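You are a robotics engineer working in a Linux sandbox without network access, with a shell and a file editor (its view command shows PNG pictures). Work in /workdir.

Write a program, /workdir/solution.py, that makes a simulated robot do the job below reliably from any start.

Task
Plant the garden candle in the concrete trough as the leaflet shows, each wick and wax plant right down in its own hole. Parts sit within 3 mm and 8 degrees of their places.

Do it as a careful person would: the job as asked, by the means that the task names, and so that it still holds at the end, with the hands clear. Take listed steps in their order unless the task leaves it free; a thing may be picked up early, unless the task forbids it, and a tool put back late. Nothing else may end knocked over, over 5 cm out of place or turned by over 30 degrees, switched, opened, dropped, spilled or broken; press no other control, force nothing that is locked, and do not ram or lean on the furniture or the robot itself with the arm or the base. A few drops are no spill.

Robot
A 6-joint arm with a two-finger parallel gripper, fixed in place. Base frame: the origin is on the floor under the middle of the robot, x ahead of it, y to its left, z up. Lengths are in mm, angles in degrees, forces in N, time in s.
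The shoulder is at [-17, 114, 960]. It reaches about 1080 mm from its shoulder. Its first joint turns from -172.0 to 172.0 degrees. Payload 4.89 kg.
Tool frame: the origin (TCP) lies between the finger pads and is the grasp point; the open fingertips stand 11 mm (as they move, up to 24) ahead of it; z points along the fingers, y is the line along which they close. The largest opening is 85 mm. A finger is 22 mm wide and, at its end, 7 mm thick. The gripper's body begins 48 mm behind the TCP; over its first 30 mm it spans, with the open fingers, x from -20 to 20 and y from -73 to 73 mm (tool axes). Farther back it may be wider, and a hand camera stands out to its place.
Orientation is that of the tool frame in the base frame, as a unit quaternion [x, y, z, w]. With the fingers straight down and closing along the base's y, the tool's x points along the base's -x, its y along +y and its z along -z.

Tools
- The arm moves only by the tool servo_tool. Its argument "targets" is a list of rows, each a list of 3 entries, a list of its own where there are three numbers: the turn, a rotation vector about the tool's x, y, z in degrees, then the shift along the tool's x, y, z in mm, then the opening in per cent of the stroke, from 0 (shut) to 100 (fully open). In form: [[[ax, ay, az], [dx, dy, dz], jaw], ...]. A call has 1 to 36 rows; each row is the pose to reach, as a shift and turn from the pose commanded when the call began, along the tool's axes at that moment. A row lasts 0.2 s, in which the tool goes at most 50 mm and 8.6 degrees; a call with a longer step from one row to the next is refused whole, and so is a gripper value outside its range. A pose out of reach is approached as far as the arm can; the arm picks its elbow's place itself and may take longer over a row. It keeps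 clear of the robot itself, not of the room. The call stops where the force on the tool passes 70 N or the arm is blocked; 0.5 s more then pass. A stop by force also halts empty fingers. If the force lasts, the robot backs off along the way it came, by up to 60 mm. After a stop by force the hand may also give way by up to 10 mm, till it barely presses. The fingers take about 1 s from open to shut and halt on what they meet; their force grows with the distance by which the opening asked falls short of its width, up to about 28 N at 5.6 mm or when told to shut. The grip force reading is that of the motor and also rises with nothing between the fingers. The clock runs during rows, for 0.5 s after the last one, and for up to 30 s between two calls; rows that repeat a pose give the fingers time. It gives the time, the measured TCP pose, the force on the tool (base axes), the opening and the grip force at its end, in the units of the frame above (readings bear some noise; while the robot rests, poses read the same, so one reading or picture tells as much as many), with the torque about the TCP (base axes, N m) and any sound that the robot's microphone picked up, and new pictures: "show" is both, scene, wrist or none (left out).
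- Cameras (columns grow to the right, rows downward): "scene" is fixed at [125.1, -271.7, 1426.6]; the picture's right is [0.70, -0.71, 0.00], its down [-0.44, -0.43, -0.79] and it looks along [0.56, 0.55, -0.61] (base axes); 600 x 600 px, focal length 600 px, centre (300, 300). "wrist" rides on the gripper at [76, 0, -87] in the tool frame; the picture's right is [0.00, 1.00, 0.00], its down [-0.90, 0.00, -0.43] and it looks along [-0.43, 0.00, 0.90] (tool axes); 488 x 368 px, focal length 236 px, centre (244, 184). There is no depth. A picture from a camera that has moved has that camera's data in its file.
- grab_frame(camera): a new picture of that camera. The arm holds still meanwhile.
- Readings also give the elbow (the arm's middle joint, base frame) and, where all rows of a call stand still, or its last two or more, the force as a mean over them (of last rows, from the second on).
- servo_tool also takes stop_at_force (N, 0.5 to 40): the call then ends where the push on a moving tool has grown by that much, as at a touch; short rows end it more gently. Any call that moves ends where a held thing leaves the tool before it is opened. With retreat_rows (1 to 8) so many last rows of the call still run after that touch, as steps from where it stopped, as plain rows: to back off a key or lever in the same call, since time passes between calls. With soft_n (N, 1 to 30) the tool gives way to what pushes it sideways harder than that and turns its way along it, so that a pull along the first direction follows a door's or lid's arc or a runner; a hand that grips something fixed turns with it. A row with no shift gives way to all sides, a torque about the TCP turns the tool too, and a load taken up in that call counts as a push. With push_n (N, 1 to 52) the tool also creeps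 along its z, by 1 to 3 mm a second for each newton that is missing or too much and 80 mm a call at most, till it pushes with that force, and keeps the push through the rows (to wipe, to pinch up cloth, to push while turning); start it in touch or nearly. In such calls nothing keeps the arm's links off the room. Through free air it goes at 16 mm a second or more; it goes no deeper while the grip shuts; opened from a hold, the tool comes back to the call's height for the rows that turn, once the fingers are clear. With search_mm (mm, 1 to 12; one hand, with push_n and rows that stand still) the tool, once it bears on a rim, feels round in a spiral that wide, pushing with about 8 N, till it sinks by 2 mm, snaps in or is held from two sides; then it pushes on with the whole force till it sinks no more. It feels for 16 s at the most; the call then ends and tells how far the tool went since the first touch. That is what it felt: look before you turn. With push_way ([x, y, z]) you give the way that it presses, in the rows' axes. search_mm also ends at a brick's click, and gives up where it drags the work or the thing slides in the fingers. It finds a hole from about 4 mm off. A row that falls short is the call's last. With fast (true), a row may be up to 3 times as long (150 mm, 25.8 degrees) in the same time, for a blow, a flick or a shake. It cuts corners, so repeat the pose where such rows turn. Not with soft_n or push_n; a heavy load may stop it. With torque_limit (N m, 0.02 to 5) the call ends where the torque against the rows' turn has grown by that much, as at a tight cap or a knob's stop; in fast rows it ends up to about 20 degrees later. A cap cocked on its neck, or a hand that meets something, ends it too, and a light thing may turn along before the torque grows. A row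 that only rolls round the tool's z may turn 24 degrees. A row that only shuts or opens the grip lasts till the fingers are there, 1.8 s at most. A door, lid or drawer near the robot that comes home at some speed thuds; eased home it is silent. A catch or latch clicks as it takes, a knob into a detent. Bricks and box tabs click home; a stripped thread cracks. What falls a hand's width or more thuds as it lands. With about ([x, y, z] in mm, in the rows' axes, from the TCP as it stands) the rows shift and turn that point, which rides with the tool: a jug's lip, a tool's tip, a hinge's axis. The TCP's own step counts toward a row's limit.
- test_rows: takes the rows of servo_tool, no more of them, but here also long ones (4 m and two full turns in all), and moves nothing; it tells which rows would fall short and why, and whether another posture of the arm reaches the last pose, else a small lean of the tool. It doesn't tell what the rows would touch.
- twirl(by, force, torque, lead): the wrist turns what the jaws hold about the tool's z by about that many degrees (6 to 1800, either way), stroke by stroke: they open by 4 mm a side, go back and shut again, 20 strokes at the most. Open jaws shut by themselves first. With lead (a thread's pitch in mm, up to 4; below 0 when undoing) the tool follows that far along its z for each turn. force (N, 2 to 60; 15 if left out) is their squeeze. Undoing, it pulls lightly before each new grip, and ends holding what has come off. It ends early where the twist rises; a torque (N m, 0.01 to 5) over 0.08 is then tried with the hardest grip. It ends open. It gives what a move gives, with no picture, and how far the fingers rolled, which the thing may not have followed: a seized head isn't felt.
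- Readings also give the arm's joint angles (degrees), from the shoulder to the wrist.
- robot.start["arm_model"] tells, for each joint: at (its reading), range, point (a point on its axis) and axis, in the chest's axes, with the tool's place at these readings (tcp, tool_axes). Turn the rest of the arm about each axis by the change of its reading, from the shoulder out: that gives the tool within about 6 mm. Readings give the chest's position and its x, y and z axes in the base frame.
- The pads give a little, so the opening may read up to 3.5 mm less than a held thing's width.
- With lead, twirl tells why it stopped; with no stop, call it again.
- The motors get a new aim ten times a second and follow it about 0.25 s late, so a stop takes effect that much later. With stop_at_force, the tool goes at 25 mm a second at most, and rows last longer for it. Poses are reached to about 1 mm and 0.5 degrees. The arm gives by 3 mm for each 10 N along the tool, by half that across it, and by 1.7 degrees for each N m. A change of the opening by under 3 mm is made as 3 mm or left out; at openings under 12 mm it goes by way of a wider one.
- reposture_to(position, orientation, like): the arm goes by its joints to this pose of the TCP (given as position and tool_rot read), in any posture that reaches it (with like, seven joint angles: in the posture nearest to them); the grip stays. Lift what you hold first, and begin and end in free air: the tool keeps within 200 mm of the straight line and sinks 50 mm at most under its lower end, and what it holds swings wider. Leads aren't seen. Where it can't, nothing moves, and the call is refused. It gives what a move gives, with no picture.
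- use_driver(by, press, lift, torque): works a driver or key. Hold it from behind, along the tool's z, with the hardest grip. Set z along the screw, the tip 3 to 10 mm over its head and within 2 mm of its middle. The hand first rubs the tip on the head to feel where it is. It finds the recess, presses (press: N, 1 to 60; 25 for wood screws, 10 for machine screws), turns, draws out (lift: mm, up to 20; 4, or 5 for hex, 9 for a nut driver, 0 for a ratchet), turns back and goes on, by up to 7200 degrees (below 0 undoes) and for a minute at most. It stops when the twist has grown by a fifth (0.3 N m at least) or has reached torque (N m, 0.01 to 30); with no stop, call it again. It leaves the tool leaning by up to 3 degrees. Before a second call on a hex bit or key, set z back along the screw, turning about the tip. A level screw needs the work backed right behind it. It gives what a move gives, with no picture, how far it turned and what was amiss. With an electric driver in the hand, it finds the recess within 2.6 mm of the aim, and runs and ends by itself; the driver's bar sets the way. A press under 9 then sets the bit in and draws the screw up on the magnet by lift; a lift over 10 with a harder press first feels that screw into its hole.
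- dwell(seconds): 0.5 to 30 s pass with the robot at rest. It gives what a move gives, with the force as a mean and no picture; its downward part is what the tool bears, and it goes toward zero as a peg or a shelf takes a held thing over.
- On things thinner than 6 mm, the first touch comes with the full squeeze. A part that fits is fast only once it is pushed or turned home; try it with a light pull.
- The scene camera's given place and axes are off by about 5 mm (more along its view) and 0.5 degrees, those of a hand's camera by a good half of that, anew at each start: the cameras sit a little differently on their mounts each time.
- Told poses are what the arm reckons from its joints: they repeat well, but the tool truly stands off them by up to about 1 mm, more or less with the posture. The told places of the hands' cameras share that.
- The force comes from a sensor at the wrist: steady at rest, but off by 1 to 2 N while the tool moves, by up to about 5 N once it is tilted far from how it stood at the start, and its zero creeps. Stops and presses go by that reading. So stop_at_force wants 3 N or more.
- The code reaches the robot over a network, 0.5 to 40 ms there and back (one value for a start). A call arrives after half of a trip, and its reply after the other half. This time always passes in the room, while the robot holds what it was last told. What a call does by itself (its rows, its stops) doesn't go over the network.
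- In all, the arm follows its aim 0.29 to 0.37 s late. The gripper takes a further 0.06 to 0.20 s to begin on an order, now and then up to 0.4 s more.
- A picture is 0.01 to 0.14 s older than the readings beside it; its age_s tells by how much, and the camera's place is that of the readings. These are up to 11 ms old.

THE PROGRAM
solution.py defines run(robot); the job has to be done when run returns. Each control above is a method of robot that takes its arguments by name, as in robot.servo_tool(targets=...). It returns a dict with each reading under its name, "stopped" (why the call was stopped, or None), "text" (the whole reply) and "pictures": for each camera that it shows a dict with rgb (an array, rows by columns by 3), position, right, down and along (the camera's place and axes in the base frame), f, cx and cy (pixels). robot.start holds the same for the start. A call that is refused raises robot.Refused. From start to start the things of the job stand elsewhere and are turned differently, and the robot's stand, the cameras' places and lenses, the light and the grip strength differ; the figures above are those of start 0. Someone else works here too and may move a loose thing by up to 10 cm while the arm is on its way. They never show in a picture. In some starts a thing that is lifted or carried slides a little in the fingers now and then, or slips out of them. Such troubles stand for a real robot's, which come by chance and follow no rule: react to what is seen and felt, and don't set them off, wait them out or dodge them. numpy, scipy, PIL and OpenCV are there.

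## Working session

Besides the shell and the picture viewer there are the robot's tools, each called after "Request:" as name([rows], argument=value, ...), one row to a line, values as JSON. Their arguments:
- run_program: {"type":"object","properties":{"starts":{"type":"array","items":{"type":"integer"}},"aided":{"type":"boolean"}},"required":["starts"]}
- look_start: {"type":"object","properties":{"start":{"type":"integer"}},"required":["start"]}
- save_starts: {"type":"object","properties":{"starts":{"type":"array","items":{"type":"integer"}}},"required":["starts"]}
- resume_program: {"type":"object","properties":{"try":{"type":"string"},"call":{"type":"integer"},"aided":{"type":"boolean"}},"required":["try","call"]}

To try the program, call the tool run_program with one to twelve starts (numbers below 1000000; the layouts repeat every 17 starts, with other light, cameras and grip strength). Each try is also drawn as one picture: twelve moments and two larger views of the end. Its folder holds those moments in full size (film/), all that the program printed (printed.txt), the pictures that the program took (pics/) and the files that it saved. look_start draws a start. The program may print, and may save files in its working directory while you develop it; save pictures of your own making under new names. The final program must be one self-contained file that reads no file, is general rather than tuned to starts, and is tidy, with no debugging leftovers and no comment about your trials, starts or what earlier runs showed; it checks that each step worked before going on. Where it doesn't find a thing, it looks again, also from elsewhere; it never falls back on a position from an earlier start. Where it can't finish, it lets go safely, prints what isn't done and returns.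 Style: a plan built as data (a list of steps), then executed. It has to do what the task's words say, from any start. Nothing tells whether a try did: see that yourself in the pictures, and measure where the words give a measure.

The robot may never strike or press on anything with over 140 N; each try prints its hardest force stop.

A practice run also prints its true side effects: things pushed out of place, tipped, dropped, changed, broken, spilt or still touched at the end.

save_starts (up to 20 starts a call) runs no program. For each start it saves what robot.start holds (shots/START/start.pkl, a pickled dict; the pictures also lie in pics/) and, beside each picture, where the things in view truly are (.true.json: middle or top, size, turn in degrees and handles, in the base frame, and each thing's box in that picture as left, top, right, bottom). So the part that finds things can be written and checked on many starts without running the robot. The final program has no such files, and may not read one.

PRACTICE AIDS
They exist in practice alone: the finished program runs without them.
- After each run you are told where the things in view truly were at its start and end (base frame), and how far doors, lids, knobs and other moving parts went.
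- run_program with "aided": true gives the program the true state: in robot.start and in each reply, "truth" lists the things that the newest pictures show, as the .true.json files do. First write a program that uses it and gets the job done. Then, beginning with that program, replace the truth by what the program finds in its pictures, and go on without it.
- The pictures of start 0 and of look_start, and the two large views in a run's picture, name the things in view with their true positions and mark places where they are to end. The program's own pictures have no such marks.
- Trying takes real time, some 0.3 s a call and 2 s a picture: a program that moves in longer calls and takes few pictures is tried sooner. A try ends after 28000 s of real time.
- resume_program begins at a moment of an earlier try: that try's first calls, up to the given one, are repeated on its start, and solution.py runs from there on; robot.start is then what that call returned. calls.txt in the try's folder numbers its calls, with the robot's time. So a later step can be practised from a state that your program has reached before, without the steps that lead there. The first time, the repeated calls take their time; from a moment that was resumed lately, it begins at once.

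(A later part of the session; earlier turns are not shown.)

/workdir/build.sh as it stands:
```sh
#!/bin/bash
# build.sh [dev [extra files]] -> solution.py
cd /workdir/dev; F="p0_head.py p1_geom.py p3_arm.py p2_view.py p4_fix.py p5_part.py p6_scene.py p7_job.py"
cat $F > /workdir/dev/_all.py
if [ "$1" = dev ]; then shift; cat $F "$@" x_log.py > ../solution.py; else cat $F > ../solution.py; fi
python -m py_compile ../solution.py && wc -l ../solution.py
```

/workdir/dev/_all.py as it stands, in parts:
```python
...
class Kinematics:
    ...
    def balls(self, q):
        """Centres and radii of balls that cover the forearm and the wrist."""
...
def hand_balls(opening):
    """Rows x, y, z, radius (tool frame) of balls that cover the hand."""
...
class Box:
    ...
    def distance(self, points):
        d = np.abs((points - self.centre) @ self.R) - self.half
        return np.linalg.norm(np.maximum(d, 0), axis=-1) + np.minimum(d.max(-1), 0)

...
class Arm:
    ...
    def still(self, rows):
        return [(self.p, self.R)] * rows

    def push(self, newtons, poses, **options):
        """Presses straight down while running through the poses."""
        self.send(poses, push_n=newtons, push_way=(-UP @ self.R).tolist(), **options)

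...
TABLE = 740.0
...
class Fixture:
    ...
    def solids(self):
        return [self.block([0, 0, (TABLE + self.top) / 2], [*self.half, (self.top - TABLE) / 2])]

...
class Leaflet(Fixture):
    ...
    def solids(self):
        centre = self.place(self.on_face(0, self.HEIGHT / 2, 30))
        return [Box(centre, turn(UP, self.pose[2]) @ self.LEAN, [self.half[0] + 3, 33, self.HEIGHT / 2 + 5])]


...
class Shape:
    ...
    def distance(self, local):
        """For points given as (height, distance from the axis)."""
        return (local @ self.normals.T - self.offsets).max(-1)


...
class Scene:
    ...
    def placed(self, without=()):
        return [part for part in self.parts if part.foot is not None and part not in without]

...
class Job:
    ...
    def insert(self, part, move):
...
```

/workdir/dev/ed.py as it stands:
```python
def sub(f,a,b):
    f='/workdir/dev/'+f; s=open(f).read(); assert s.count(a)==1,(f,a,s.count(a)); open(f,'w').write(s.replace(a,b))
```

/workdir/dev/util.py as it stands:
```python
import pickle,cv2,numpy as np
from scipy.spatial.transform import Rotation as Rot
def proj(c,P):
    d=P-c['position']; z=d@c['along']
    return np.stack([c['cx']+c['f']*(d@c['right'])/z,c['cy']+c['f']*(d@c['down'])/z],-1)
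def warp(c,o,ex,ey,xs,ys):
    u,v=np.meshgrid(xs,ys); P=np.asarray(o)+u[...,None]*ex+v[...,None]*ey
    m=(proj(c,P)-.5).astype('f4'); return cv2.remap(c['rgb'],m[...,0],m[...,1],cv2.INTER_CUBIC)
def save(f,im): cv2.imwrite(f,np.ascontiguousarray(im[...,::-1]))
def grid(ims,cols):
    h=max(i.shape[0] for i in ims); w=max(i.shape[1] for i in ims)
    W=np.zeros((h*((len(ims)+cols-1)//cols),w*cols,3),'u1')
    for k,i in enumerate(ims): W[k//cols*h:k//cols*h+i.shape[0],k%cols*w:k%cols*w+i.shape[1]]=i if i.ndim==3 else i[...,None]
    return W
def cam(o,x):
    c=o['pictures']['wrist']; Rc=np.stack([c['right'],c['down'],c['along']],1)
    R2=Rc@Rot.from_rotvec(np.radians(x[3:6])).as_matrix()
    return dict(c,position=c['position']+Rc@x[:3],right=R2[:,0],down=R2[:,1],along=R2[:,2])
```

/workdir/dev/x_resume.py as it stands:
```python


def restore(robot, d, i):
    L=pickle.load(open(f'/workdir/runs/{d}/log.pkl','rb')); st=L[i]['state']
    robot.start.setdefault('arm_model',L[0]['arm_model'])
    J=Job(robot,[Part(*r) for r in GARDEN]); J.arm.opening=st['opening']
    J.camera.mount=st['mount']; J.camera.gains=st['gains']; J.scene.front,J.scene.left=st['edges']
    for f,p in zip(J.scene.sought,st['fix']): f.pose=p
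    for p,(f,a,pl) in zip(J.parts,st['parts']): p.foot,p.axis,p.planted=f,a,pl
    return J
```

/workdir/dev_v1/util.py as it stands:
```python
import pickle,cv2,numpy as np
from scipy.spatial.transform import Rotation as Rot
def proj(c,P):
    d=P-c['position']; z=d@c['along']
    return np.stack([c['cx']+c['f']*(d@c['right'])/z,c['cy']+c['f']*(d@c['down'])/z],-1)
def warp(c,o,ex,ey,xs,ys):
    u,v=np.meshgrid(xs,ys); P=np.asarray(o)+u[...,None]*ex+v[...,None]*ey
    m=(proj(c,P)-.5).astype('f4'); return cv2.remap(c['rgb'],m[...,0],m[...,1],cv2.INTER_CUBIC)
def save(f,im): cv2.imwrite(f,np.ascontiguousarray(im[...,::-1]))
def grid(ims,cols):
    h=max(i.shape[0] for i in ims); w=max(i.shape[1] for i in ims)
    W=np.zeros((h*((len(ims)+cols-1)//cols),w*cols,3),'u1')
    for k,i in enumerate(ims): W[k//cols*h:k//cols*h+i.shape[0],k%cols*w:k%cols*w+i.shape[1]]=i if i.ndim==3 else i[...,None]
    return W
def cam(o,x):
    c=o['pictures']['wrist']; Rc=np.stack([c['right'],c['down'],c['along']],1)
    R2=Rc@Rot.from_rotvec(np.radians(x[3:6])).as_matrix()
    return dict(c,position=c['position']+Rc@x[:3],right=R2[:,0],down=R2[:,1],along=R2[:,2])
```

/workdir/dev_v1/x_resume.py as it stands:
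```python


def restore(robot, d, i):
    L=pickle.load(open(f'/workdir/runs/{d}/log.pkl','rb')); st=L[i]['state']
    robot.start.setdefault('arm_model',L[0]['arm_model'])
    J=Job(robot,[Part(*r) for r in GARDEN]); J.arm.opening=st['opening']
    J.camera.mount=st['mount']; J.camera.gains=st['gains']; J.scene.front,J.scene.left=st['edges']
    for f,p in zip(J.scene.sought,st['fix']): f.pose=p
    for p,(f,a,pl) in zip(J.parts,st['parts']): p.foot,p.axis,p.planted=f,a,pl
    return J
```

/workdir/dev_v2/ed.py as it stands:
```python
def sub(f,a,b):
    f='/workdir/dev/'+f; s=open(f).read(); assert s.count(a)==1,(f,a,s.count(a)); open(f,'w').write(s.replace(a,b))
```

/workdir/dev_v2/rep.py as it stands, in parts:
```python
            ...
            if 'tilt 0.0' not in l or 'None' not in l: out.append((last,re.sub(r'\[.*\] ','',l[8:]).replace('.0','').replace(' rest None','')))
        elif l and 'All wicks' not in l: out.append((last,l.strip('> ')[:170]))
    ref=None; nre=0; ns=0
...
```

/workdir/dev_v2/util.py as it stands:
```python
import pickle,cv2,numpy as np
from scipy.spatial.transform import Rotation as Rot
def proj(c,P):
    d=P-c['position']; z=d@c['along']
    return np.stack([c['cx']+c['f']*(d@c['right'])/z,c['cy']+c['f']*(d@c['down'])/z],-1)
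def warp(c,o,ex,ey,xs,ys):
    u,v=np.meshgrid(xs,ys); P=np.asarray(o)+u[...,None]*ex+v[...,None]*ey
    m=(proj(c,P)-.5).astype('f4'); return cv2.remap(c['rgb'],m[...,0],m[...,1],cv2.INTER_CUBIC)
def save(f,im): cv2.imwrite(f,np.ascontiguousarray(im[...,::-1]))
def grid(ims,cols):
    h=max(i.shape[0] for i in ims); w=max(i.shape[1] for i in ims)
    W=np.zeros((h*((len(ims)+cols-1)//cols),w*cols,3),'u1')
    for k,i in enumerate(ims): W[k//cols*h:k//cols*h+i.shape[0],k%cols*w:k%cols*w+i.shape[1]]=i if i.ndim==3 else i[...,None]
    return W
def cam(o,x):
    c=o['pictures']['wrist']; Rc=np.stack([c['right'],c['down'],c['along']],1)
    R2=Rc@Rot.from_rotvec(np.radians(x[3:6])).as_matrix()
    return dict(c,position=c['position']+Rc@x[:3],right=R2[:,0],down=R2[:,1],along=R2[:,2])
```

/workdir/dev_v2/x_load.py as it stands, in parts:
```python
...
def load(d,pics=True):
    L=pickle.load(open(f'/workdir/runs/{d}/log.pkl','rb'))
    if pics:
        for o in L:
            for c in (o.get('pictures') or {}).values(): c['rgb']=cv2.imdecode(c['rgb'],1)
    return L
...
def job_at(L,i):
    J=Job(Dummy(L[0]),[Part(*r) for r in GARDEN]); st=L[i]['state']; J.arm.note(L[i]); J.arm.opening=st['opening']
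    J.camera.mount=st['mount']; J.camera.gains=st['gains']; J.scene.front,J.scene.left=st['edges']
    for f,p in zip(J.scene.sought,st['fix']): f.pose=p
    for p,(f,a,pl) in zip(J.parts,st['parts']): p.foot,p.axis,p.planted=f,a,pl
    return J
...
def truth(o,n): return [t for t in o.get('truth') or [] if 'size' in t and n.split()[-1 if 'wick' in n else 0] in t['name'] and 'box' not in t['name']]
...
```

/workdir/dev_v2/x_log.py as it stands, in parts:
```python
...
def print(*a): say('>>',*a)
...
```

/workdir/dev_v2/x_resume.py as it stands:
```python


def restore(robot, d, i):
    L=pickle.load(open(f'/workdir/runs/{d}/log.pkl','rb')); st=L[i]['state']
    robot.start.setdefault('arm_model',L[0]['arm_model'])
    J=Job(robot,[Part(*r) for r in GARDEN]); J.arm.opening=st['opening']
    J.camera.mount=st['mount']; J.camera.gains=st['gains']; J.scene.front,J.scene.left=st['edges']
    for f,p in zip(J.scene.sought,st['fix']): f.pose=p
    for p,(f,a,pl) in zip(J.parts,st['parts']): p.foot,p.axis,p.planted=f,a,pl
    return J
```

Request:
run_program(starts=[0,5,8,9,10,11,13,14,15], aided=true)

```text
start 0: the program ran to its end; ended at 988 s after 349 calls; force stops 0; side effects: none; picture: runs/015_start0/film.png
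truly, at the start (base frame, mm): concrete candle trough middle [816.0, 220.0, 763.0], turned -95.0 degrees; tall wax cactus middle [687.0, 313.0, 775.0], turned 107.0 degrees; purple wax rosette middle [606.0, -72.0, 759.0], turned 71.0 degrees; round wax cactus middle [966.0, 495.0, 764.0], turned -84.0 degrees; orange wax rosette middle [646.0, 401.0, 759.0], turned -171.0 degrees; pink wax bloom middle [589.0, 205.0, 759.0], turned 123.0 degrees; teal wax rosette middle [745.0, -61.0, 756.0], turned -35.0 degrees; yellow wax bloom middle [659.0, 195.0, 759.0], turned -174.0 degrees; wooden tube wick middle [733.0, 532.0, 771.0], turned -84.0 degrees; wooden tube wick middle [739.0, 475.0, 771.0], turned -84.0 degrees; plant board middle [736.0, 504.0, 750.0], turned -84.0 degrees
truly, at the end (base frame, mm): concrete candle trough middle [816.0, 220.0, 763.0], turned -95.0 degrees; tall wax cactus middle [850.0, 298.0, 803.0], turned 105.0 degrees; purple wax rosette middle [845.0, 245.0, 787.0], turned 138.0 degrees; round wax cactus middle [841.0, 192.0, 792.0], turned -174.0 degrees; orange wax rosette middle [836.0, 139.0, 787.0], turned -113.0 degrees; pink wax bloom middle [799.0, 315.0, 787.0], turned 165.0 degrees; teal wax rosette middle [790.0, 223.0, 787.0], turned 60.0 degrees; yellow wax bloom middle [782.0, 130.0, 787.0], turned 76.0 degrees; wooden tube wick middle [798.0, 175.0, 792.0], turned 60.0 degrees; wooden tube wick middle [807.0, 268.0, 792.0], turned -98.0 degrees
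truly, parts that move: brown carton left wall turns from 90 (shut) to 0 (open) degrees: 2 at the start, 2 to 2 on the way, 2 at the end; brown carton left bottom flap turns from 90 (shut) to 0 (open) degrees: 0 at the start, 0 to 0 on the way, 0 at the end; brown carton left top flap turns from 90 (shut) to 0 (open) degrees: 0 at the start, 0 to 0 on the way, 0 at the end; brown carton front bottom flap turns from 90 (shut) to 0 (open) degrees: 0 at the start, 0 to 0 on the way, 0 at the end; brown carton front top flap turns from 90 (shut) to 0 (open) degrees: 0 at the start, 0 to 0 on the way, 0 at the end
>> All wicks and plants are in their holes.

start 5: the program ran to its end; ended at 716 s after 267 calls; force stops 0; side effects: none; picture: runs/015_start5/film.png
truly, at the start (base frame, mm): concrete candle trough middle [713.0, 207.0, 763.0], turned -79.0 degrees; tall wax cactus middle [790.0, 28.0, 775.0], turned 53.0 degrees; purple wax rosette middle [533.0, 184.0, 759.0], turned -36.0 degrees; round wax cactus middle [524.0, 313.0, 764.0], turned 25.0 degrees; orange wax rosette middle [715.0, 532.0, 759.0], turned 176.0 degrees; pink wax bloom middle [515.0, -75.0, 759.0], turned 35.0 degrees; teal wax rosette middle [525.0, 37.0, 759.0], turned 169.0 degrees; yellow wax bloom middle [636.0, 519.0, 759.0], turned 81.0 degrees; wooden tube wick middle [658.0, 444.0, 771.0], turned -90.0 degrees; wooden tube wick middle [658.0, 386.0, 771.0], turned -90.0 degrees; plant board middle [658.0, -35.0, 750.0], turned -90.0 degrees; blue taper box middle [598.0, -200.0, 753.0], turned 2.0 degrees; pink melt box middle [573.0, -285.0, 757.0], turned -4.0 degrees; garden candle leaflet middle [946.0, 120.0, 873.0], turned -89.0 degrees
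truly, at the end (base frame, mm): concrete candle trough middle [713.0, 207.0, 763.0], turned -79.0 degrees; tall wax cactus middle [723.0, 291.0, 803.0], turned 68.0 degrees; purple wax rosette middle [734.0, 238.0, 787.0], turned -65.0 degrees; round wax cactus middle [744.0, 185.0, 792.0], turned -35.0 degrees; orange wax rosette middle [755.0, 133.0, 787.0], turned 162.0 degrees; pink wax bloom middle [669.0, 293.0, 787.0], turned 180.0 degrees; teal wax rosette middle [687.0, 201.0, 787.0], turned 108.0 degrees; yellow wax bloom middle [705.0, 111.0, 787.0], turned 147.0 degrees; wooden tube wick middle [690.0, 251.0, 792.0], turned -105.0 degrees; plant board middle [658.0, 415.0, 750.0], turned -90.0 degrees; plant board middle [658.0, -35.0, 750.0], turned -90.0 degrees
truly, parts that move: brown carton left top flap turns from 90 (shut) to 0 (open) degrees: 0 at the start, 0 to 0 on the way, 0 at the end; brown carton left wall turns from 90 (shut) to 0 (open) degrees: 2 at the start, 2 to 2 on the way, 2 at the end; brown carton left bottom flap turns from 90 (shut) to 0 (open) degrees: 0 at the start, 0 to 0 on the way, 0 at the end
>> All wicks and plants are in their holes.

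start 8: the program ran to its end; ended at 1028 s after 375 calls; force stops 0; side effects: none; picture: runs/015_start8/film.png
truly, at the start (base frame, mm): concrete candle trough middle [664.0, 317.0, 763.0], turned 179.0 degrees; tall wax cactus middle [790.0, 95.0, 775.0], turned 12.0 degrees; purple wax rosette middle [663.0, 209.0, 759.0], turned 173.0 degrees; round wax cactus middle [696.0, 135.0, 764.0], turned 28.0 degrees; orange wax rosette middle [518.0, 473.0, 759.0], turned -29.0 degrees; pink wax bloom middle [523.0, 204.0, 759.0], turned 27.0 degrees; teal wax rosette middle [552.0, 115.0, 759.0], turned -111.0 degrees; yellow wax bloom middle [881.0, 496.0, 758.0], turned 83.0 degrees; wooden tube wick middle [716.0, 516.0, 771.0], turned -97.0 degrees; wooden tube wick middle [709.0, 458.0, 771.0], turned -97.0 degrees
truly, at the end (base frame, mm): concrete candle trough middle [665.0, 317.0, 763.0], turned 179.0 degrees; tall wax cactus middle [744.0, 288.0, 803.0], turned -102.0 degrees; purple wax rosette middle [691.0, 290.0, 787.0], turned 165.0 degrees; round wax cactus middle [637.0, 290.0, 792.0], turned 60.0 degrees; orange wax rosette middle [584.0, 292.0, 787.0], turned 16.0 degrees; pink wax bloom middle [758.0, 342.0, 787.0], turned 71.0 degrees; teal wax rosette middle [665.0, 343.0, 787.0], turned -156.0 degrees; yellow wax bloom middle [572.0, 345.0, 787.0], turned 30.0 degrees; wooden tube wick middle [618.0, 332.0, 792.0], turned -116.0 degrees; wooden tube wick middle [712.0, 330.0, 792.0], turned -119.0 degrees; plant board middle [658.0, 15.0, 750.0], turned -90.0 degrees
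truly, parts that move: brown carton left bottom flap turns from 90 (shut) to 0 (open) degrees: 0 at the start, 0 to 0 on the way, 0 at the end; brown carton front bottom flap turns from 90 (shut) to 0 (open) degrees: 0 at the start, 0 to 0 on the way, 0 at the end; brown carton left top flap turns from 90 (shut) to 0 (open) degrees: 0 at the start, 0 to 0 on the way, 0 at the end; brown carton left wall turns from 90 (shut) to 0 (open) degrees: 2 at the start, 2 to 2 on the way, 2 at the end
>> All wicks and plants are in their holes.

start 9: the program ran to its end; ended at 1308 s after 438 calls; force stops 0; side effects: garden yellow on the floor; picture: runs/015_start9/film.png
truly, at the start (base frame, mm): concrete candle trough middle [700.0, 236.0, 763.0], turned -172.0 degrees; tall wax cactus middle [880.0, 11.0, 752.0], turned 88.0 degrees; purple wax rosette middle [615.0, -13.0, 759.0], turned -104.0 degrees; round wax cactus middle [610.0, 561.0, 764.0], turned 180.0 degrees; orange wax rosette middle [775.0, 554.0, 759.0], turned -91.0 degrees; pink wax bloom middle [691.0, 88.0, 766.0], turned 93.0 degrees; teal wax rosette middle [557.0, 57.0, 759.0], turned -176.0 degrees; yellow wax bloom middle [586.0, 445.0, 759.0], turned -11.0 degrees; wooden tube wick middle [740.0, 440.0, 771.0], turned -92.0 degrees; wooden tube wick middle [738.0, 382.0, 771.0], turned -92.0 degrees; plant board middle [749.0, 57.0, 750.0], turned -92.0 degrees; blue taper box middle [648.0, -100.0, 753.0], turned 2.0 degrees; pink melt box middle [623.0, -185.0, 757.0], turned -4.0 degrees
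truly, at the end (base frame, mm): concrete candle trough middle [634.0, 259.0, 763.0], turned -170.0 degrees; tall wax cactus middle [717.0, 245.0, 803.0], turned -151.0 degrees; purple wax rosette middle [665.0, 237.0, 787.0], turned 60.0 degrees; round wax cactus middle [612.0, 227.0, 792.0], turned 165.0 degrees; orange wax rosette middle [560.0, 218.0, 787.0], turned 14.0 degrees; pink wax bloom middle [721.0, 300.0, 787.0], turned 32.0 degrees; teal wax rosette middle [630.0, 285.0, 787.0], turned 138.0 degrees; yellow wax bloom middle [403.0, 222.0, 19.0], turned 159.0 degrees; wooden tube wick middle [585.0, 265.0, 792.0], turned -128.0 degrees; wooden tube wick middle [678.0, 281.0, 792.0], turned -88.0 degrees
truly, parts that move: brown carton left bottom flap turns from 90 (shut) to 0 (open) degrees: 0 at the start, 0 to 0 on the way, 0 at the end; brown carton front bottom flap turns from 90 (shut) to 0 (open) degrees: 0 at the start, 0 to 0 on the way, 0 at the end; brown carton left wall turns from 90 (shut) to 0 (open) degrees: 2 at the start, 2 to 2 on the way, 2 at the end; brown carton left top flap turns from 90 (shut) to 0 (open) degrees: 0 at the start, 0 to 0 on the way, 0 at the end; brown carton front top flap turns from 90 (shut) to 0 (open) degrees: 0 at the start, 0 to 0 on the way, 0 at the end; brown carton back top flap turns from 90 (shut) to 0 (open) degrees: 0 at the start, 0 to 0 on the way, 0 at the end; brown carton back wall turns from 90 (shut) to 0 (open) degrees: 178 at the start, 178 to 178 on the way, 178 at the end; brown carton back bottom flap turns from 90 (shut) to 0 (open) degrees: 0 at the start, 0 to 0 on the way, 0 at the end
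>> Not done: yellow bloom

start 10: the program ran to its end; ended at 1414 s after 472 calls; force stops 0; side effects: garden barrel on the floor; picture: runs/015_start10/film.png
truly, at the start (base frame, mm): concrete candle trough middle [706.0, 215.0, 763.0], turned -91.0 degrees; tall wax cactus middle [610.0, 243.0, 775.0], turned -18.0 degrees; purple wax rosette middle [504.0, 220.0, 759.0], turned 170.0 degrees; round wax cactus middle [610.0, 617.0, 764.0], turned -60.0 degrees; orange wax rosette middle [531.0, 397.0, 759.0], turned -16.0 degrees; pink wax bloom middle [584.0, -103.0, 758.0], turned 24.0 degrees; teal wax rosette middle [585.0, 316.0, 759.0], turned -27.0 degrees; yellow wax bloom middle [724.0, 360.0, 759.0], turned -174.0 degrees; wooden tube wick middle [665.0, 482.0, 771.0], turned -91.0 degrees; wooden tube wick middle [664.0, 424.0, 771.0], turned -91.0 degrees
truly, at the end (base frame, mm): concrete candle trough middle [704.0, 217.0, 763.0], turned -90.0 degrees; tall wax cactus middle [732.0, 296.0, 803.0], turned -17.0 degrees; purple wax rosette middle [731.0, 243.0, 787.0], turned 156.0 degrees; orange wax rosette middle [730.0, 136.0, 787.0], turned -45.0 degrees; pink wax bloom middle [679.0, 310.0, 787.0], turned 31.0 degrees; teal wax rosette middle [678.0, 216.0, 787.0], turned 77.0 degrees; yellow wax bloom middle [678.0, 124.0, 787.0], turned -58.0 degrees; wooden tube wick middle [690.0, 264.0, 792.0], turned 149.0 degrees; wooden tube wick middle [690.0, 170.0, 792.0], turned -150.0 degrees; plant board middle [586.0, -3.0, 750.0], turned -77.0 degrees; plant board middle [664.0, 453.0, 750.0], turned -91.0 degrees
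truly, parts that move: brown carton left bottom flap turns from 90 (shut) to 0 (open) degrees: 0 at the start, 0 to 0 on the way, 0 at the end; brown carton front bottom flap turns from 90 (shut) to 0 (open) degrees: 0 at the start, 0 to 0 on the way, 0 at the end; brown carton left top flap turns from 90 (shut) to 0 (open) degrees: 0 at the start, 0 to 0 on the way, 0 at the end; brown carton left wall turns from 90 (shut) to 0 (open) degrees: 2 at the start, 2 to 2 on the way, 2 at the end; brown carton back wall turns from 90 (shut) to 0 (open) degrees: 178 at the start, 178 to 178 on the way, 178 at the end; brown carton back bottom flap turns from 90 (shut) to 0 (open) degrees: 0 at the start, 0 to 0 on the way, 0 at the end; brown carton back top flap turns from 90 (shut) to 0 (open) degrees: 0 at the start, 0 to 0 on the way, 0 at the end; brown carton front top flap turns from 90 (shut) to 0 (open) degrees: 0 at the start, 0 to 0 on the way, 0 at the end
>> Not done: round cactus

start 11: the program ran to its end; ended at 701 s after 275 calls; force stops 0; side effects: none; picture: runs/015_start11/film.png
truly, at the start (base frame, mm): concrete candle trough middle [772.0, 243.0, 763.0], turned -89.0 degrees; tall wax cactus middle [803.0, -31.0, 752.0], turned 87.0 degrees; purple wax rosette middle [606.0, 159.0, 760.0], turned -169.0 degrees; round wax cactus middle [568.0, 465.0, 764.0], turned -166.0 degrees; orange wax rosette middle [733.0, 639.0, 759.0], turned -58.0 degrees; pink wax bloom middle [651.0, 230.0, 759.0], turned 94.0 degrees; teal wax rosette middle [582.0, -80.0, 759.0], turned 11.0 degrees; yellow wax bloom middle [573.0, 307.0, 759.0], turned 30.0 degrees; wooden tube wick middle [735.0, 514.0, 771.0], turned -86.0 degrees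; wooden tube wick middle [740.0, 457.0, 771.0], turned -86.0 degrees; blue taper box middle [648.0, -150.0, 753.0], turned 2.0 degrees; pink melt box middle [623.0, -235.0, 757.0], turned -4.0 degrees; plant board middle [671.0, 19.0, 750.0], turned -93.0 degrees; brown carton left bottom flap middle [593.0, -375.0, 748.0], turned to 0.0 degrees (shut 90.0, open 0.0); white votive box middle [808.0, -205.0, 760.0], turned -82.0 degrees; brown carton left wall middle [678.0, -375.0, 748.0], turned to 2.0 degrees (shut 90.0, open 0.0)
truly, at the end (base frame, mm): concrete candle trough middle [772.0, 243.0, 763.0], turned -89.0 degrees; tall wax cactus middle [798.0, 323.0, 803.0], turned 135.0 degrees; purple wax rosette middle [798.0, 270.0, 787.0], turned -135.0 degrees; round wax cactus middle [800.0, 217.0, 792.0], turned -61.0 degrees; orange wax rosette middle [800.0, 163.0, 787.0], turned 122.0 degrees; pink wax bloom middle [745.0, 335.0, 787.0], turned 124.0 degrees; teal wax rosette middle [746.0, 243.0, 787.0], turned 11.0 degrees; yellow wax bloom middle [747.0, 150.0, 787.0], turned -135.0 degrees; wooden tube wick middle [757.0, 290.0, 792.0], turned 121.0 degrees; wooden tube wick middle [759.0, 196.0, 792.0], turned -101.0 degrees; plant board middle [671.0, 19.0, 750.0], turned -93.0 degrees
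truly, parts that move: brown carton left bottom flap turns from 90 (shut) to 0 (open) degrees: 0 at the start, 0 to 0 on the way, 0 at the end; brown carton left wall turns from 90 (shut) to 0 (open) degrees: 2 at the start, 2 to 2 on the way, 2 at the end; brown carton left top flap turns from 90 (shut) to 0 (open) degrees: 0 at the start, 0 to 0 on the way, 0 at the end
>> All wicks and plants are in their holes.

start 13: the program ran to its end; ended at 860 s after 331 calls; force stops 0; side effects: none; picture: runs/015_start13/film.png
truly, at the start (base frame, mm): concrete candle trough middle [723.0, 309.0, 763.0], turned -91.0 degrees; tall wax cactus middle [844.0, 280.0, 775.0], turned 103.0 degrees; purple wax rosette middle [582.0, 134.0, 759.0], turned -144.0 degrees; round wax cactus middle [581.0, 349.0, 764.0], turned -66.0 degrees; orange wax rosette middle [566.0, 425.0, 759.0], turned -118.0 degrees; pink wax bloom middle [592.0, -56.0, 758.0], turned 86.0 degrees; teal wax rosette middle [739.0, -50.0, 760.0], turned 137.0 degrees; yellow wax bloom middle [880.0, 622.0, 759.0], turned 107.0 degrees; wooden tube wick middle [711.0, 541.0, 771.0], turned -89.0 degrees; wooden tube wick middle [711.0, 483.0, 771.0], turned -89.0 degrees; plant board middle [728.0, 57.0, 750.0], turned -102.0 degrees; blue taper box middle [648.0, -100.0, 753.0], turned 2.0 degrees; pink melt box middle [623.0, -185.0, 757.0], turned -4.0 degrees; white votive box middle [808.0, -155.0, 760.0], turned -82.0 degrees
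truly, at the end (base frame, mm): concrete candle trough middle [723.0, 309.0, 763.0], turned -91.0 degrees; tall wax cactus middle [751.0, 389.0, 803.0], turned 135.0 degrees; purple wax rosette middle [750.0, 335.0, 787.0], turned 171.0 degrees; round wax cactus middle [749.0, 282.0, 792.0], turned -81.0 degrees; orange wax rosette middle [749.0, 228.0, 787.0], turned -132.0 degrees; pink wax bloom middle [699.0, 402.0, 787.0], turned 150.0 degrees; teal wax rosette middle [697.0, 309.0, 787.0], turned 135.0 degrees; yellow wax bloom middle [696.0, 217.0, 787.0], turned 107.0 degrees; wooden tube wick middle [708.0, 262.0, 792.0], turned -119.0 degrees; wooden tube wick middle [710.0, 357.0, 792.0], turned -89.0 degrees; plant board middle [728.0, 57.0, 750.0], turned -102.0 degrees
truly, parts that move: brown carton left bottom flap turns from 90 (shut) to 0 (open) degrees: 0 at the start, 0 to 0 on the way, 0 at the end; brown carton front bottom flap turns from 90 (shut) to 0 (open) degrees: 0 at the start, 0 to 0 on the way, 0 at the end; brown carton left wall turns from 90 (shut) to 0 (open) degrees: 2 at the start, 2 to 2 on the way, 2 at the end; brown carton left top flap turns from 90 (shut) to 0 (open) degrees: 0 at the start, 0 to 0 on the way, 0 at the end; brown carton front top flap turns from 90 (shut) to 0 (open) degrees: 0 at the start, 0 to 0 on the way, 0 at the end
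>> All wicks and plants are in their holes.

start 14: the program ran to its end; ended at 635 s after 254 calls; force stops 0; side effects: none; picture: runs/015_start14/film.png
truly, at the start (base frame, mm): concrete candle trough middle [612.0, 228.0, 763.0], turned -33.0 degrees; tall wax cactus middle [519.0, 56.0, 775.0], turned 22.0 degrees; purple wax rosette middle [825.0, -43.0, 760.0], turned 156.0 degrees; round wax cactus middle [775.0, 536.0, 764.0], turned 43.0 degrees; orange wax rosette middle [671.0, 555.0, 759.0], turned 45.0 degrees; pink wax bloom middle [503.0, -34.0, 759.0], turned -48.0 degrees; teal wax rosette middle [617.0, -82.0, 759.0], turned 72.0 degrees; yellow wax bloom middle [518.0, 555.0, 759.0], turned 123.0 degrees; wooden tube wick middle [643.0, 461.0, 771.0], turned -96.0 degrees; wooden tube wick middle [636.0, 403.0, 771.0], turned -96.0 degrees; plant board middle [639.0, 432.0, 750.0], turned -96.0 degrees
truly, at the end (base frame, mm): concrete candle trough middle [612.0, 228.0, 763.0], turned -33.0 degrees; tall wax cactus middle [560.0, 294.0, 803.0], turned 52.0 degrees; purple wax rosette middle [605.0, 266.0, 787.0], turned -135.0 degrees; round wax cactus middle [649.0, 235.0, 792.0], turned -1.0 degrees; orange wax rosette middle [693.0, 206.0, 787.0], turned 45.0 degrees; pink wax bloom middle [520.0, 257.0, 787.0], turned -123.0 degrees; teal wax rosette middle [597.0, 206.0, 787.0], turned 103.0 degrees; yellow wax bloom middle [675.0, 155.0, 787.0], turned 30.0 degrees; wooden tube wick middle [644.0, 190.0, 792.0], turned -126.0 degrees; wooden tube wick middle [566.0, 242.0, 792.0], turned -94.0 degrees; plant board middle [639.0, 432.0, 750.0], turned -96.0 degrees; plant board middle [658.0,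 15.0, 750.0], turned -90.0 degrees
truly, parts that move: brown carton left bottom flap turns from 90 (shut) to 0 (open) degrees: 0 at the start, 0 to 0 on the way, 0 at the end; brown carton front bottom flap turns from 90 (shut) to 0 (open) degrees: 0 at the start, 0 to 0 on the way, 0 at the end; brown carton left top flap turns from 90 (shut) to 0 (open) degrees: 0 at the start, 0 to 0 on the way, 0 at the end; brown carton left wall turns from 90 (shut) to 0 (open) degrees: 2 at the start, 2 to 2 on the way, 2 at the end; brown carton front top flap turns from 90 (shut) to 0 (open) degrees: 0 at the start, 0 to 0 on the way, 0 at the end
>> All wicks and plants are in their holes.

start 15: the program ran to its end; ended at 966 s after 371 calls; force stops 0; side effects: none; picture: runs/015_start15/film.png
truly, at the start (base frame, mm): concrete candle trough middle [605.0, 393.0, 763.0], turned -165.0 degrees; tall wax cactus middle [692.0, 216.0, 775.0], turned 171.0 degrees; purple wax rosette middle [516.0, 229.0, 759.0], turned 67.0 degrees; round wax cactus middle [724.0, 667.0, 764.0], turned -103.0 degrees; orange wax rosette middle [574.0, 694.0, 759.0], turned -102.0 degrees; pink wax bloom middle [444.0, 66.0, 758.0], turned 83.0 degrees; teal wax rosette middle [666.0, 13.0, 759.0], turned -90.0 degrees; yellow wax bloom middle [723.0, 533.0, 759.0], turned -54.0 degrees; wooden tube wick middle [608.0, 594.0, 771.0], turned -90.0 degrees; wooden tube wick middle [608.0, 536.0, 771.0], turned -90.0 degrees; plant board middle [608.0, 115.0, 750.0], turned -90.0 degrees
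truly, at the end (base frame, mm): concrete candle trough middle [605.0, 393.0, 763.0], turned -165.0 degrees; tall wax cactus middle [689.0, 388.0, 803.0], turned -174.0 degrees; purple wax rosette middle [638.0, 374.0, 787.0], turned 112.0 degrees; round wax cactus middle [586.0, 361.0, 792.0], turned -43.0 degrees; orange wax rosette middle [534.0, 347.0, 787.0], turned -178.0 degrees; pink wax bloom middle [688.0, 443.0, 787.0], turned -29.0 degrees; teal wax rosette middle [599.0, 418.0, 787.0], turned 87.0 degrees; yellow wax bloom middle [509.0, 395.0, 787.0], turned 111.0 degrees; wooden tube wick middle [556.0, 395.0, 792.0], turned -90.0 degrees; wooden tube wick middle [647.0, 419.0, 792.0], turned -105.0 degrees; plant board middle [608.0, 115.0, 750.0], turned -90.0 degrees; blue taper box middle [548.0, -50.0, 753.0], turned 2.0 degrees
truly, parts that move: brown carton left bottom flap turns from 90 (shut) to 0 (open) degrees: 0 at the start, 0 to 0 on the way, 0 at the end; brown carton front bottom flap turns from 90 (shut) to 0 (open) degrees: 0 at the start, 0 to 0 on the way, 0 at the end; brown carton left wall turns from 90 (shut) to 0 (open) degrees: 2 at the start, 2 to 2 on the way, 2 at the end; brown carton left top flap turns from 90 (shut) to 0 (open) degrees: 0 at the start, 0 to 0 on the way, 0 at the end; brown carton front top flap turns from 90 (shut) to 0 (open) degrees: 0 at the start, 0 to 0 on the way, 0 at the end
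>> All wicks and plants are in their holes.
```

```bash
cd /workdir; python - <<'E'
import sys; sys.path.insert(0,'dev')
from ed import sub
sub('rep.py',"        elif l and 'All wicks' not in l:","        elif l and 'All wicks' not in l and not ('slipped' in l and any(m.startswith('DROP') and last-i<2 for i,m in out)):")
sub('rep.py',"re.sub(r'\\[.*\\] ','',l[8:]).replace('.0','').replace(' rest None','')","re.sub(r' (rosette|bloom|cactus)|k \\d+ +|tilt ','',re.sub(r'\\[.*\\] ','',l[8:]).replace('.0','').replace(' rest None',''))")
E
python dev/rep.py 015; python dev/moves.py 015 | grep -v "^   #.*teal \[ *-\?[0-9]\. *-\?[0-9]\." | cut -c1-110
```

```text
015_start0 350 calls 988.3 s press -1.2 -0.8 OK | #27 DROP right wick; #35 right wick 90 ; #105 DROP orange rosette; #175 purple 89 ; #181 purple rosette: it slipped from the fingers; #190 purple 46 ; #213 teal 47 ; #224 search teal r [-1.4, 0.7, -10.3] 4s; #243 DROP yellow bloom; #252 yellow 40 ; #280 DROP pink bloom; #287 pink 180 rest 131; #302 pink 131 rest 90; #308 pink bloom: it slipped from the fingers; #314 pink 130 rest 62; #328 pink 57 
015_start5 268 calls 716.1 s press -0.3 0.3 OK | #159 DROP yellow bloom; #168 yellow 51 ; #198 DROP pink bloom; #205 pink 132 rest 90; #220 pink 85 ; #233 search pink b None 4s
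015_start8 376 calls 1028.3 s press -0.8 -0.4 OK | #49 DROP left wick; #56 left wick 90 DRAW; #92 left wick 90 ; #121 DROP tall cactus; #130 tall 90 ; #158 DROP round cactus; #166 round 90 ; #174 DROP round cactus; #183 round 88 ends rest 90; #199 round 89 ; #242 purple 179 rest 135; #256 purple 134 rest 90; #273 purple 82 ; #295 yellow 131 rest 62; #310 yellow 53 
015_start9 439 calls 1307.6 s press -0.6 -0.1 FAILED | #29 recheck; #90 tall 89 ; #141 DROP purple rosette; #149 purple 135 rest 90; #155 DROP purple rosette; #163 purple 133 rest 48; #180 purple 47 ; #187 DROP purple rosette; #199 DROP yellow bloom; #222 yellow bloom: it is nowhere to be seen; #242 yellow bloom: it is nowhere to be seen; #262 yellow bloom: it is nowhere to be seen; #314 purple 103 DRAW; #323 purple 58 DRAW; #332 purple 90 rest 48; #346 purple 48 ; #387 yellow bloom: it is nowhere to be seen; #412 yellow bloom: it is nowhere to be seen; #437 yellow bloom: it is nowhere to be seen; #438 Not done: yellow bloom
015_start10 473 calls 1413.5 s press -1.2 -0.7 FAILED | #32 DROP left wick; #41 left wick 84 ; #70 DROP right wick; #78 right wick 89 ; #85 right wick: it slipped from the fingers; #91 right wick 90 rest 90; #107 right wick 89 ; #137 DROP round cactus; #145 round 119 rest 90; #164 round 88 ; #171 DROP round cactus; #193 round cactus: it is nowhere to be seen; #213 round cactus: it is nowhere to be seen; #233 round cactus: it is nowhere to be seen; #303 yellow 115 rest 90; #318 yellow 85 ; #339 pink 130 rest 90; #354 pink 88 ; #420 round cactus: it is nowhere to be seen; #446 round cactus: it is nowhere to be seen; #470 round cactus: it is nowhere to be seen; #472 Not done: round cactus
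015_start11 276 calls 700.6 s press -0.6 -0.1 OK | #31 DROP left wick; #48 DROP left wick; #56 left wick 89 ; #68 F[-7. -5.  0.] insert; #122 purple 135 rest 90; #137 purple 90 ; #148 F[-6. -4. 16.] insert; #160 tall 90 ; #171 search tall c [-0.4, 0.1, -10.5] 3s; #196 search orange [-1.4, -1.4, -11.7] 4s; #241 search yellow [-1.2, -0.5, -10.5] 3s
015_start13 332 calls 860.5 s press -0.5 -0.0 OK | #31 DROP right wick; #90 DROP tall cactus; #98 tall 88 ; #104 DROP tall cactus; #115 tall 88 ; #122 DROP tall cactus; #193 teal 135 rest 90; #208 teal 85 ; #230 pink 130 rest 90; #245 pink 91 ; #297 tall 90 ends rest 90; #313 tall 89 
015_start14 255 calls 634.8 s press -0.7 -0.2 OK | #66 purple 134 rest 90; #82 purple 89 ; #176 DROP yellow bloom
015_start15 372 calls 966.2 s press -0.6 0.1 OK | #154 pink 129 rest 90; #169 pink 88 ; #176 DROP pink bloom; #183 pink 131 DRAW; #192 pink 53 DRAW; #202 pink 56 DRAW; #213 pink 87 rest 62; #228 pink 51 ; #234 DROP pink bloom; #241 pink 47 ; #297 DROP teal rosette; #305 teal 180 rest 135; #320 teal 135 rest 90; #336 teal 90 ; #342 DROP teal rosette; #350 teal 44 
015_start0
   #149-154 purple [14. 84.  2.] tilt 0->111 (tcp 86 at #154 purple look_at)
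   #154-155 purple [ 2. 11. -2.] tilt 111->90 (tcp 125 at #155 purple close_views)
015_start5
015_start8
   #116-122 purple [-63. -16.   0.] tilt 0->180 (tcp 173 at #121 tall c look_at)
   #173-175 purple [ 1. -4.  0.] tilt 180->180 (tcp 105 at #173 round  look_at)
015_start9
   #15-16 concrete [-66.  23.   0.] tilt 0->0 (tcp 283 at #15 tall c close_views)
015_start10
   #361-368 concrete [-2.  3.  0.] tilt 0->0 (tcp 115 at #366 pink b let_go)
015_start11
015_start13
015_start14
015_start15
```

```bash
cd /workdir && cat > /tmp/d.py <<'E'
exec(open('/workdir/dev/x_load.py').read())
for d in sorted(glob.glob('/workdir/runs/'+sys.argv[1]+'*')):
    d=os.path.basename(d); L=load(d,False); T=open(f'/workdir/runs/{d}/trace.txt').read().split('\n'); last=0
    for l in T:
        if l.startswith('#'): last=int(l.split()[0][1:])
        elif 'DROP' in l:
            o=L[last]; n=o['part']; p=np.array(o['position']); c=None
            for k in range(last+2,min(last+8,len(L))):
                t=truth(L[k],n) if L[k].get('pictures') else []
                if t: c=min((np.array(x['centre']) for x in t),key=lambda c:np.linalg.norm(c-p))
            print(d[9:],last,n[:6],'from',np.array(L[last-1]['position']).round(),'at',p.round(),'front',o['state']['edges'][0],'went',None if c is None else (c-p).round())
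E
python /tmp/d.py 015; sed -n '/^#361 /,/^#368 /p' runs/015_start10/trace.txt | cut -c1-170;  sed -n '/^#66 /,/^#71 /p' runs/015_start11/trace.txt | cut -c1-170
```

```text
0 27 right  from [733. 533. 830.] at [814. 203. 878.] front 550.0 went [-17.  43. -93.]
0 105 orange from [643. 399. 816.] at [672. 354. 910.] front 550.0 went [ -46.   38. -151.]
0 243 yellow from [811. 153. 871.] at [786. 134. 843.] front 550.0 went [  5.  -4. -48.]
0 280 pink b from [588. 205. 816.] at [753. 296. 854.] front 550.0 went [ -9.  25. -95.]
10 32 left w from [709. 262. 877.] at [692. 262. 851.] front 450.0 went [ 44.   7. -64.]
10 70 right  from [663. 423. 831.] at [676. 320. 906.] front 450.0 went [  17.  -58. -114.]
10 137 round  from [611. 616. 818.] at [739. 328. 861.] front 450.0 went [  38.   38. -102.]
10 171 round  from [511. 583. 804.] at [620. 415. 891.] front 450.0 went [-1159.  -107.  -874.]
11 31 left w from [735. 515. 830.] at [767. 384. 875.] front 500.0 went [ -27.   73. -104.]
11 48 left w from [749. 276. 877.] at [757. 291. 852.] front 500.0 went [ 12.  16. -67.]
13 31 right  from [710. 540. 830.] at [723. 444. 875.] front 500.0 went [ -12.   39. -104.]
13 90 tall c from [737. 396. 878.] at [752. 388. 854.] front 500.0 went [  82.  -39. -102.]
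13 104 tall c from [830. 350. 806.] at [812. 349. 854.] front 500.0 went [  16.   -3. -102.]
13 122 tall c from [826. 347. 807.] at [805. 345. 853.] front 500.0 went [  89.   28. -101.]
14 176 yellow from [518. 559. 816.] at [554. 501. 873.] front 450.0 went [ -43.   45. -114.]
15 176 pink b from [631. 489. 847.] at [650. 472. 870.] front 400.0 went [ -86.   19. -111.]
15 234 pink b from [667. 251. 807.] at [686. 380. 902.] front 400.0 went [ -20. -134. -147.]
15 297 teal r from [667.  14. 816.] at [674. 170. 848.] front 400.0 went [  7. -25. -70.]
15 342 teal r from [464. 240. 806.] at [446. 235. 912.] front 400.0 went [   8.  -75. -156.]
5 159 yellow from [632. 519. 815.] at [645. 461. 909.] front 450.0 went [ -43.   50. -154.]
5 198 pink b from [517. -65. 813.] at [604.  83. 831.] front 450.0 went [-41.  18. -72.]
8 49 left w from [710. 456. 830.] at [703. 344. 878.] front 450.0 went [-85. -12. -86.]
8 121 tall c from [790.  95. 826.] at [761. 288. 877.] front 450.0 went [ -70. -102. -125.]
8 158 round  from [695. 135. 818.] at [646. 305. 877.] front 450.0 went [ 24.  -5. -79.]
8 174 round  from [594. 239. 854.] at [624. 249. 867.] front 450.0 went [ -24.  -22. -110.]
9 141 purple from [612. -12. 815.] at [679. 229. 878.] front 500.0 went [  0.  73. -77.]
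9 155 purple from [679. 300. 852.] at [579. 141. 904.] front 500.0 went [  42.   39. -144.]
9 187 purple from [569. 580. 808.] at [633. 250. 904.] front 500.0 went [  14.   88. -143.]
9 199 yellow from [585. 442. 815.] at [554. 290. 868.] front 500.0 went [-151.  -68. -849.]
#361 pink b insert/find_hole/look_at t 1050.1 cpu 0.2 [623.6, 355.9, 846.4] tilt 35 F [0.4, 0.2, 0.4] w 32.8 P  
#362 pink b bring/shift/insert t 1052.8 cpu 0.1 [672.7, 314.8, 839.5] tilt 52 F [-0.6, -0.7, -0.1] w 32.8   
#363 pink b bring/shift/insert t 1053.6 cpu 0.0 [672.5, 316.1, 830.7] tilt 52 F [0.0, -0.8, -0.6] w 32.8   
#364 pink b bring/shift/insert t 1056.9 cpu 0.0 [672.8, 316.0, 804.9] tilt 52 F [-0.9, -0.7, 0.2] w 32.8   
#365 pink b bring/shift/insert t 1059.2 cpu 0.0 [672.3, 316.3, 803.8] tilt 53 F [-2.4, -3.5, 16.2] w 32.8   
#366 pink b shift/insert/let_go t 1060.7 cpu 0.0 [672.2, 316.2, 803.9] tilt 53 F [0.0, -1.7, 0.3] w 41.6   
#367 pink b shift/insert/let_go t 1062.5 cpu 0.0 [647.4, 340.9, 823.7] tilt 52 F [-0.1, -0.8, -0.1] w 41.6   
#368 pink b bring/press_home/reach_over t 1065.7 cpu 0.1 [680.7, 307.2, 886.6] tilt 0 F [0.5, 1.2, -0.1] w 0.0 P  
#66 left w bring/shift/insert t 204.6 cpu 0.0 [739.7, 306.5, 830.3] tilt 67 F [-2.5, -2.6, 2.2] w 7.5   
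#67 left w bring/shift/insert t 208.0 cpu 0.0 [740.7, 307.0, 804.3] tilt 67 F [-2.8, -1.3, 2.2] w 7.5   
#68 left w bring/shift/insert t 209.7 cpu 0.0 [742.2, 308.8, 805.0] tilt 67 F [-7.4, -5.0, 0.2] w 8.2  stopped in row 7: the arm was blocked (forearm on something outside
#69 left w shift/insert/let_go t 211.6 cpu 0.0 [742.3, 309.0, 806.4] tilt 67 F [-2.3, -1.8, 2.0] w 16.7   
#70 left w shift/insert/let_go t 213.2 cpu 0.0 [713.1, 338.2, 821.4] tilt 67 F [-2.5, -2.0, 1.5] w 16.7   
#71 left w bring/press_home/reach_over t 218.6 cpu 0.0 [766.2, 295.4, 878.7] tilt 17 F [-0.9, -1.0, 0.8] w 0.0   
```

```bash
cd /workdir && cat > /tmp/c.py <<'E'
exec(open('/workdir/dev/x_load.py').read())
def show(d,i):
    L=load(d,False); J=job_at(L,i); o=L[i]; q=J.arm.q; print(d,i,o['stopped'],'q',q,'elbow',o['elbow'])
    c,r=J.arm.kin.balls(q); print(' links',np.c_[c,J.scene.distance(c)-r,c[:,2]-TABLE-r].round())
    h=hand_balls(round(o['width'])); pts=J.arm.p+h[:,:3]@J.arm.R.T
    g=np.array([s.distance(pts)-h[:,3] for s in J.scene.solids()]); k=np.unravel_index(g.argmin(),g.shape); print(' hand',g.min(),k,h[k[1]],'table',(pts[:,2]-TABLE-h[:,3]).min())
    for P in J.scene.placed():
        g=P.distance(pts)-h[:,3]
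        if g.min()<8: print('  ',P.name,g.min(),h[g.argmin()])
show('015_start11',68)
L=load('015_start10',False)
for i in (361,368,372): print([ (t['centre'],t['turn'] if 'turn' in t else t) for t in truth(L[i],'concrete')], L[i]['state']['fix'][0])
show('015_start10',366)
E
python /tmp/c.py
```

```text
015_start11 68 stopped in row 7: the arm was blocked (forearm on something outside); the commanded pose is now the measured one q [ 30.7  61.6  82.5 175.5 153.6  56.6] elbow [378.1, 197.1, 1162.1]
 links [[ 566.  456.  884.   44.   98.]
 [ 544.  443.  868.   29.   82.]
 [ 522.  430.  852.   15.   66.]
 [ 497.  415.  835.   35.   49.]
 [ 587.  295.  845.   20.   59.]
 [ 569.  325.  845.   20.   59.]
 [ 548.  360.  845.   35.   59.]
 [ 528.  394.  845.   34.   59.]
 [ 559.  296.  876.   49.   88.]
 [ 540.  285.  908.   81.  120.]
 [ 516.  270.  946.  119.  158.]
 [ 490.  255.  987.  159.  199.]
 [ 461.  238. 1035.  182.  247.]
 [ 421.  214. 1099.  217.  311.]]
 hand 4.641733829783262 (np.int64(0), np.int64(101)) [ 10.3 -10.3  23.8   0.7] table 11.769580119194416
[([706.0, 214.0, 763.0], {'name': 'concrete candle trough', 'centre': [706.0, 214.0, 763.0], 'size': [250.0, 120.0, 46.0], 'yaw': -91.0, 'tilt': 0, 'foot_top_z': [740.0, 786.0]})] [705.8 214.8 269.8]
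[([704.0, 217.0, 763.0], {'name': 'concrete candle trough', 'centre': [704.0, 217.0, 763.0], 'size': [250.0, 120.0, 46.0], 'yaw': -90.0, 'tilt': 0, 'foot_top_z': [740.0, 786.0]})] [706.4 214.1 269.4]
[([704.0, 217.0, 763.0], {'name': 'concrete candle trough', 'centre': [704.0, 217.0, 763.0], 'size': [250.0, 120.0, 46.0], 'yaw': -90.0, 'tilt': 0, 'foot_top_z': [740.0, 786.0]})] [706.4 214.1 269.4]
015_start10 366 None q [  31.9   48.9   95.7  161.3  141.4 -110.9] elbow [327.9, 175.0, 1239.0]
 links [[ 515.  441.  942.  143.  156.]
 [ 490.  426.  933.  134.  147.]
 [ 466.  411.  924.  125.  138.]
 [ 439.  394.  915.  116.  129.]
 [ 533.  276.  920.   96.  134.]
 [ 514.  306.  920.  100.  134.]
 [ 493.  340.  920.  116.  134.]
 [ 472.  374.  920.  121.  134.]
 [ 505.  277.  952.  133.  164.]
 [ 486.  265.  984.  154.  196.]
 [ 463.  251. 1022.  178.  234.]
 [ 438.  235. 1064.  204.  276.]
 [ 409.  217. 1112.  246.  324.]
 [ 370.  193. 1176.  310.  388.]]
 hand 0.9399713462938053 (np.int64(0), np.int64(25)) [-10.3  27.3  21.7   0.7] table 41.9399713462938
```

```bash
cd /workdir && sed -n '66,71p' runs/015_start11/calls.txt | cut -c1-200; cat > dev/e_block.py <<'E'


def run(robot):
    J=restore(robot,'015_start11',67); arm=J.arm
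    def rep(n): print(n,arm.reply['position'],arm.reply['ft_force'],arm.reply['torque'],arm.reply['stopped'],arm.q)
    o=robot.grab_frame(camera='scene'); cv2.imwrite('s0.png',o['pictures']['scene']['rgb'][...,::-1]); rep('start')
    for k in range(4):
        arm.push(15,arm.still(2)); rep('push')
    o=robot.grab_frame(camera='scene'); cv2.imwrite('s1.png',o['pictures']['scene']['rgb'][...,::-1])
    print('\n'*10)
E
./build.sh dev x_resume.py e_block.py
```

```text
66 204.6 s servo_tool
67 208.0 s servo_tool
68 209.7 s servo_tool
69 211.6 s servo_tool
70 213.2 s servo_tool
71 218.6 s servo_tool
1779 ../solution.py
```

Request:
resume_program(try="015_start11", call=67, aided=true)

```text
start 11: the program ran to its end; ended at 208 s after 1 calls; force stops 0; side effects: garden wick is still touched; picture: runs/016_start11/film.png
truly, at the start (base frame, mm): concrete candle trough middle [772.0, 243.0, 763.0], turned -89.0 degrees; tall wax cactus middle [803.0, -31.0, 752.0], turned 87.0 degrees; purple wax rosette middle [606.0, 159.0, 760.0], turned -169.0 degrees; round wax cactus middle [568.0, 465.0, 764.0], turned -166.0 degrees; orange wax rosette middle [733.0, 639.0, 759.0], turned -58.0 degrees; pink wax bloom middle [651.0, 230.0, 759.0], turned 94.0 degrees; teal wax rosette middle [582.0, -80.0, 759.0], turned 11.0 degrees; yellow wax bloom middle [573.0, 307.0, 759.0], turned 30.0 degrees; wooden tube wick middle [735.0, 514.0, 771.0], turned -86.0 degrees; wooden tube wick middle [740.0, 457.0, 771.0], turned -86.0 degrees; blue taper box middle [648.0, -150.0, 753.0], turned 2.0 degrees; pink melt box middle [623.0, -235.0, 757.0], turned -4.0 degrees; plant board middle [671.0, 19.0, 750.0], turned -93.0 degrees; brown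 carton left bottom flap middle [593.0, -375.0, 748.0], turned to 0.0 degrees (shut 90.0, open 0.0); white votive box middle [808.0, -205.0, 760.0], turned -82.0 degrees; brown carton left wall middle [678.0, -375.0, 748.0], turned to 2.0 degrees (shut 90.0, open 0.0)
truly, at the end (base frame, mm): concrete candle trough middle [772.0, 243.0, 763.0], turned -89.0 degrees; tall wax cactus middle [803.0, -31.0, 752.0], turned 87.0 degrees; purple wax rosette middle [606.0, 159.0, 760.0], turned -169.0 degrees; orange wax rosette middle [733.0, 639.0, 759.0], turned -58.0 degrees; pink wax bloom middle [651.0, 230.0, 759.0], turned 94.0 degrees; teal wax rosette middle [582.0, -80.0, 759.0], turned 11.0 degrees; wooden tube wick middle [758.0, 290.0, 792.0], turned 120.0 degrees; wooden tube wick middle [740.0, 457.0, 771.0], turned -86.0 degrees; plant board middle [738.0, 485.0, 750.0], turned -86.0 degrees; garden candle leaflet middle [997.0, 225.0, 873.0], turned -94.0 degrees; plant board middle [671.0, 19.0, 750.0], turned -93.0 degrees
truly, parts that move: brown carton left bottom flap turns from 90 (shut) to 0 (open) degrees: 0 at the start, 0 to 0 on the way, 0 at the end; brown carton left wall turns from 90 (shut) to 0 (open) degrees: 2 at the start, 2 to 2 on the way, 2 at the end; brown carton left top flap turns from 90 (shut) to 0 (open) degrees: 0 at the start, 0 to 0 on the way, 0 at the end
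ount.copy(),gains=J.camera.gains.copy(),edges=(J.scene.front,J.scene.left),fix=[f.pose for f in J.scene.sought],parts=[(p.foot,p.axis,p.planted) for p in J.parts],q=J.arm.q,opening=J.arm.opening)
                                   ^^^^^^^^
AttributeError: 'function' object has no attribute 'camera'
```

```bash
cd /workdir && cat > dev/e_block.py <<'E'


def exp(self):
    arm=self.arm; robot=self.robot
    def rep(n): print(n,arm.reply['torque'],arm.reply['stopped'],arm.q)
    o=robot.grab_frame(camera='scene'); cv2.imwrite('s0.png',o['pictures']['scene']['rgb'][...,::-1]); rep('start')
    for k in range(4):
        arm.push(15,arm.still(2)); rep('push')
    arm.push(15,arm.still(8)); rep('push')
    o=robot.grab_frame(camera='scene'); cv2.imwrite('s1.png',o['pictures']['scene']['rgb'][...,::-1])
def run(robot): exp(restore(robot,'015_start11',67))
E
./build.sh dev x_resume.py e_block.py
```

```text
1780 ../solution.py
```

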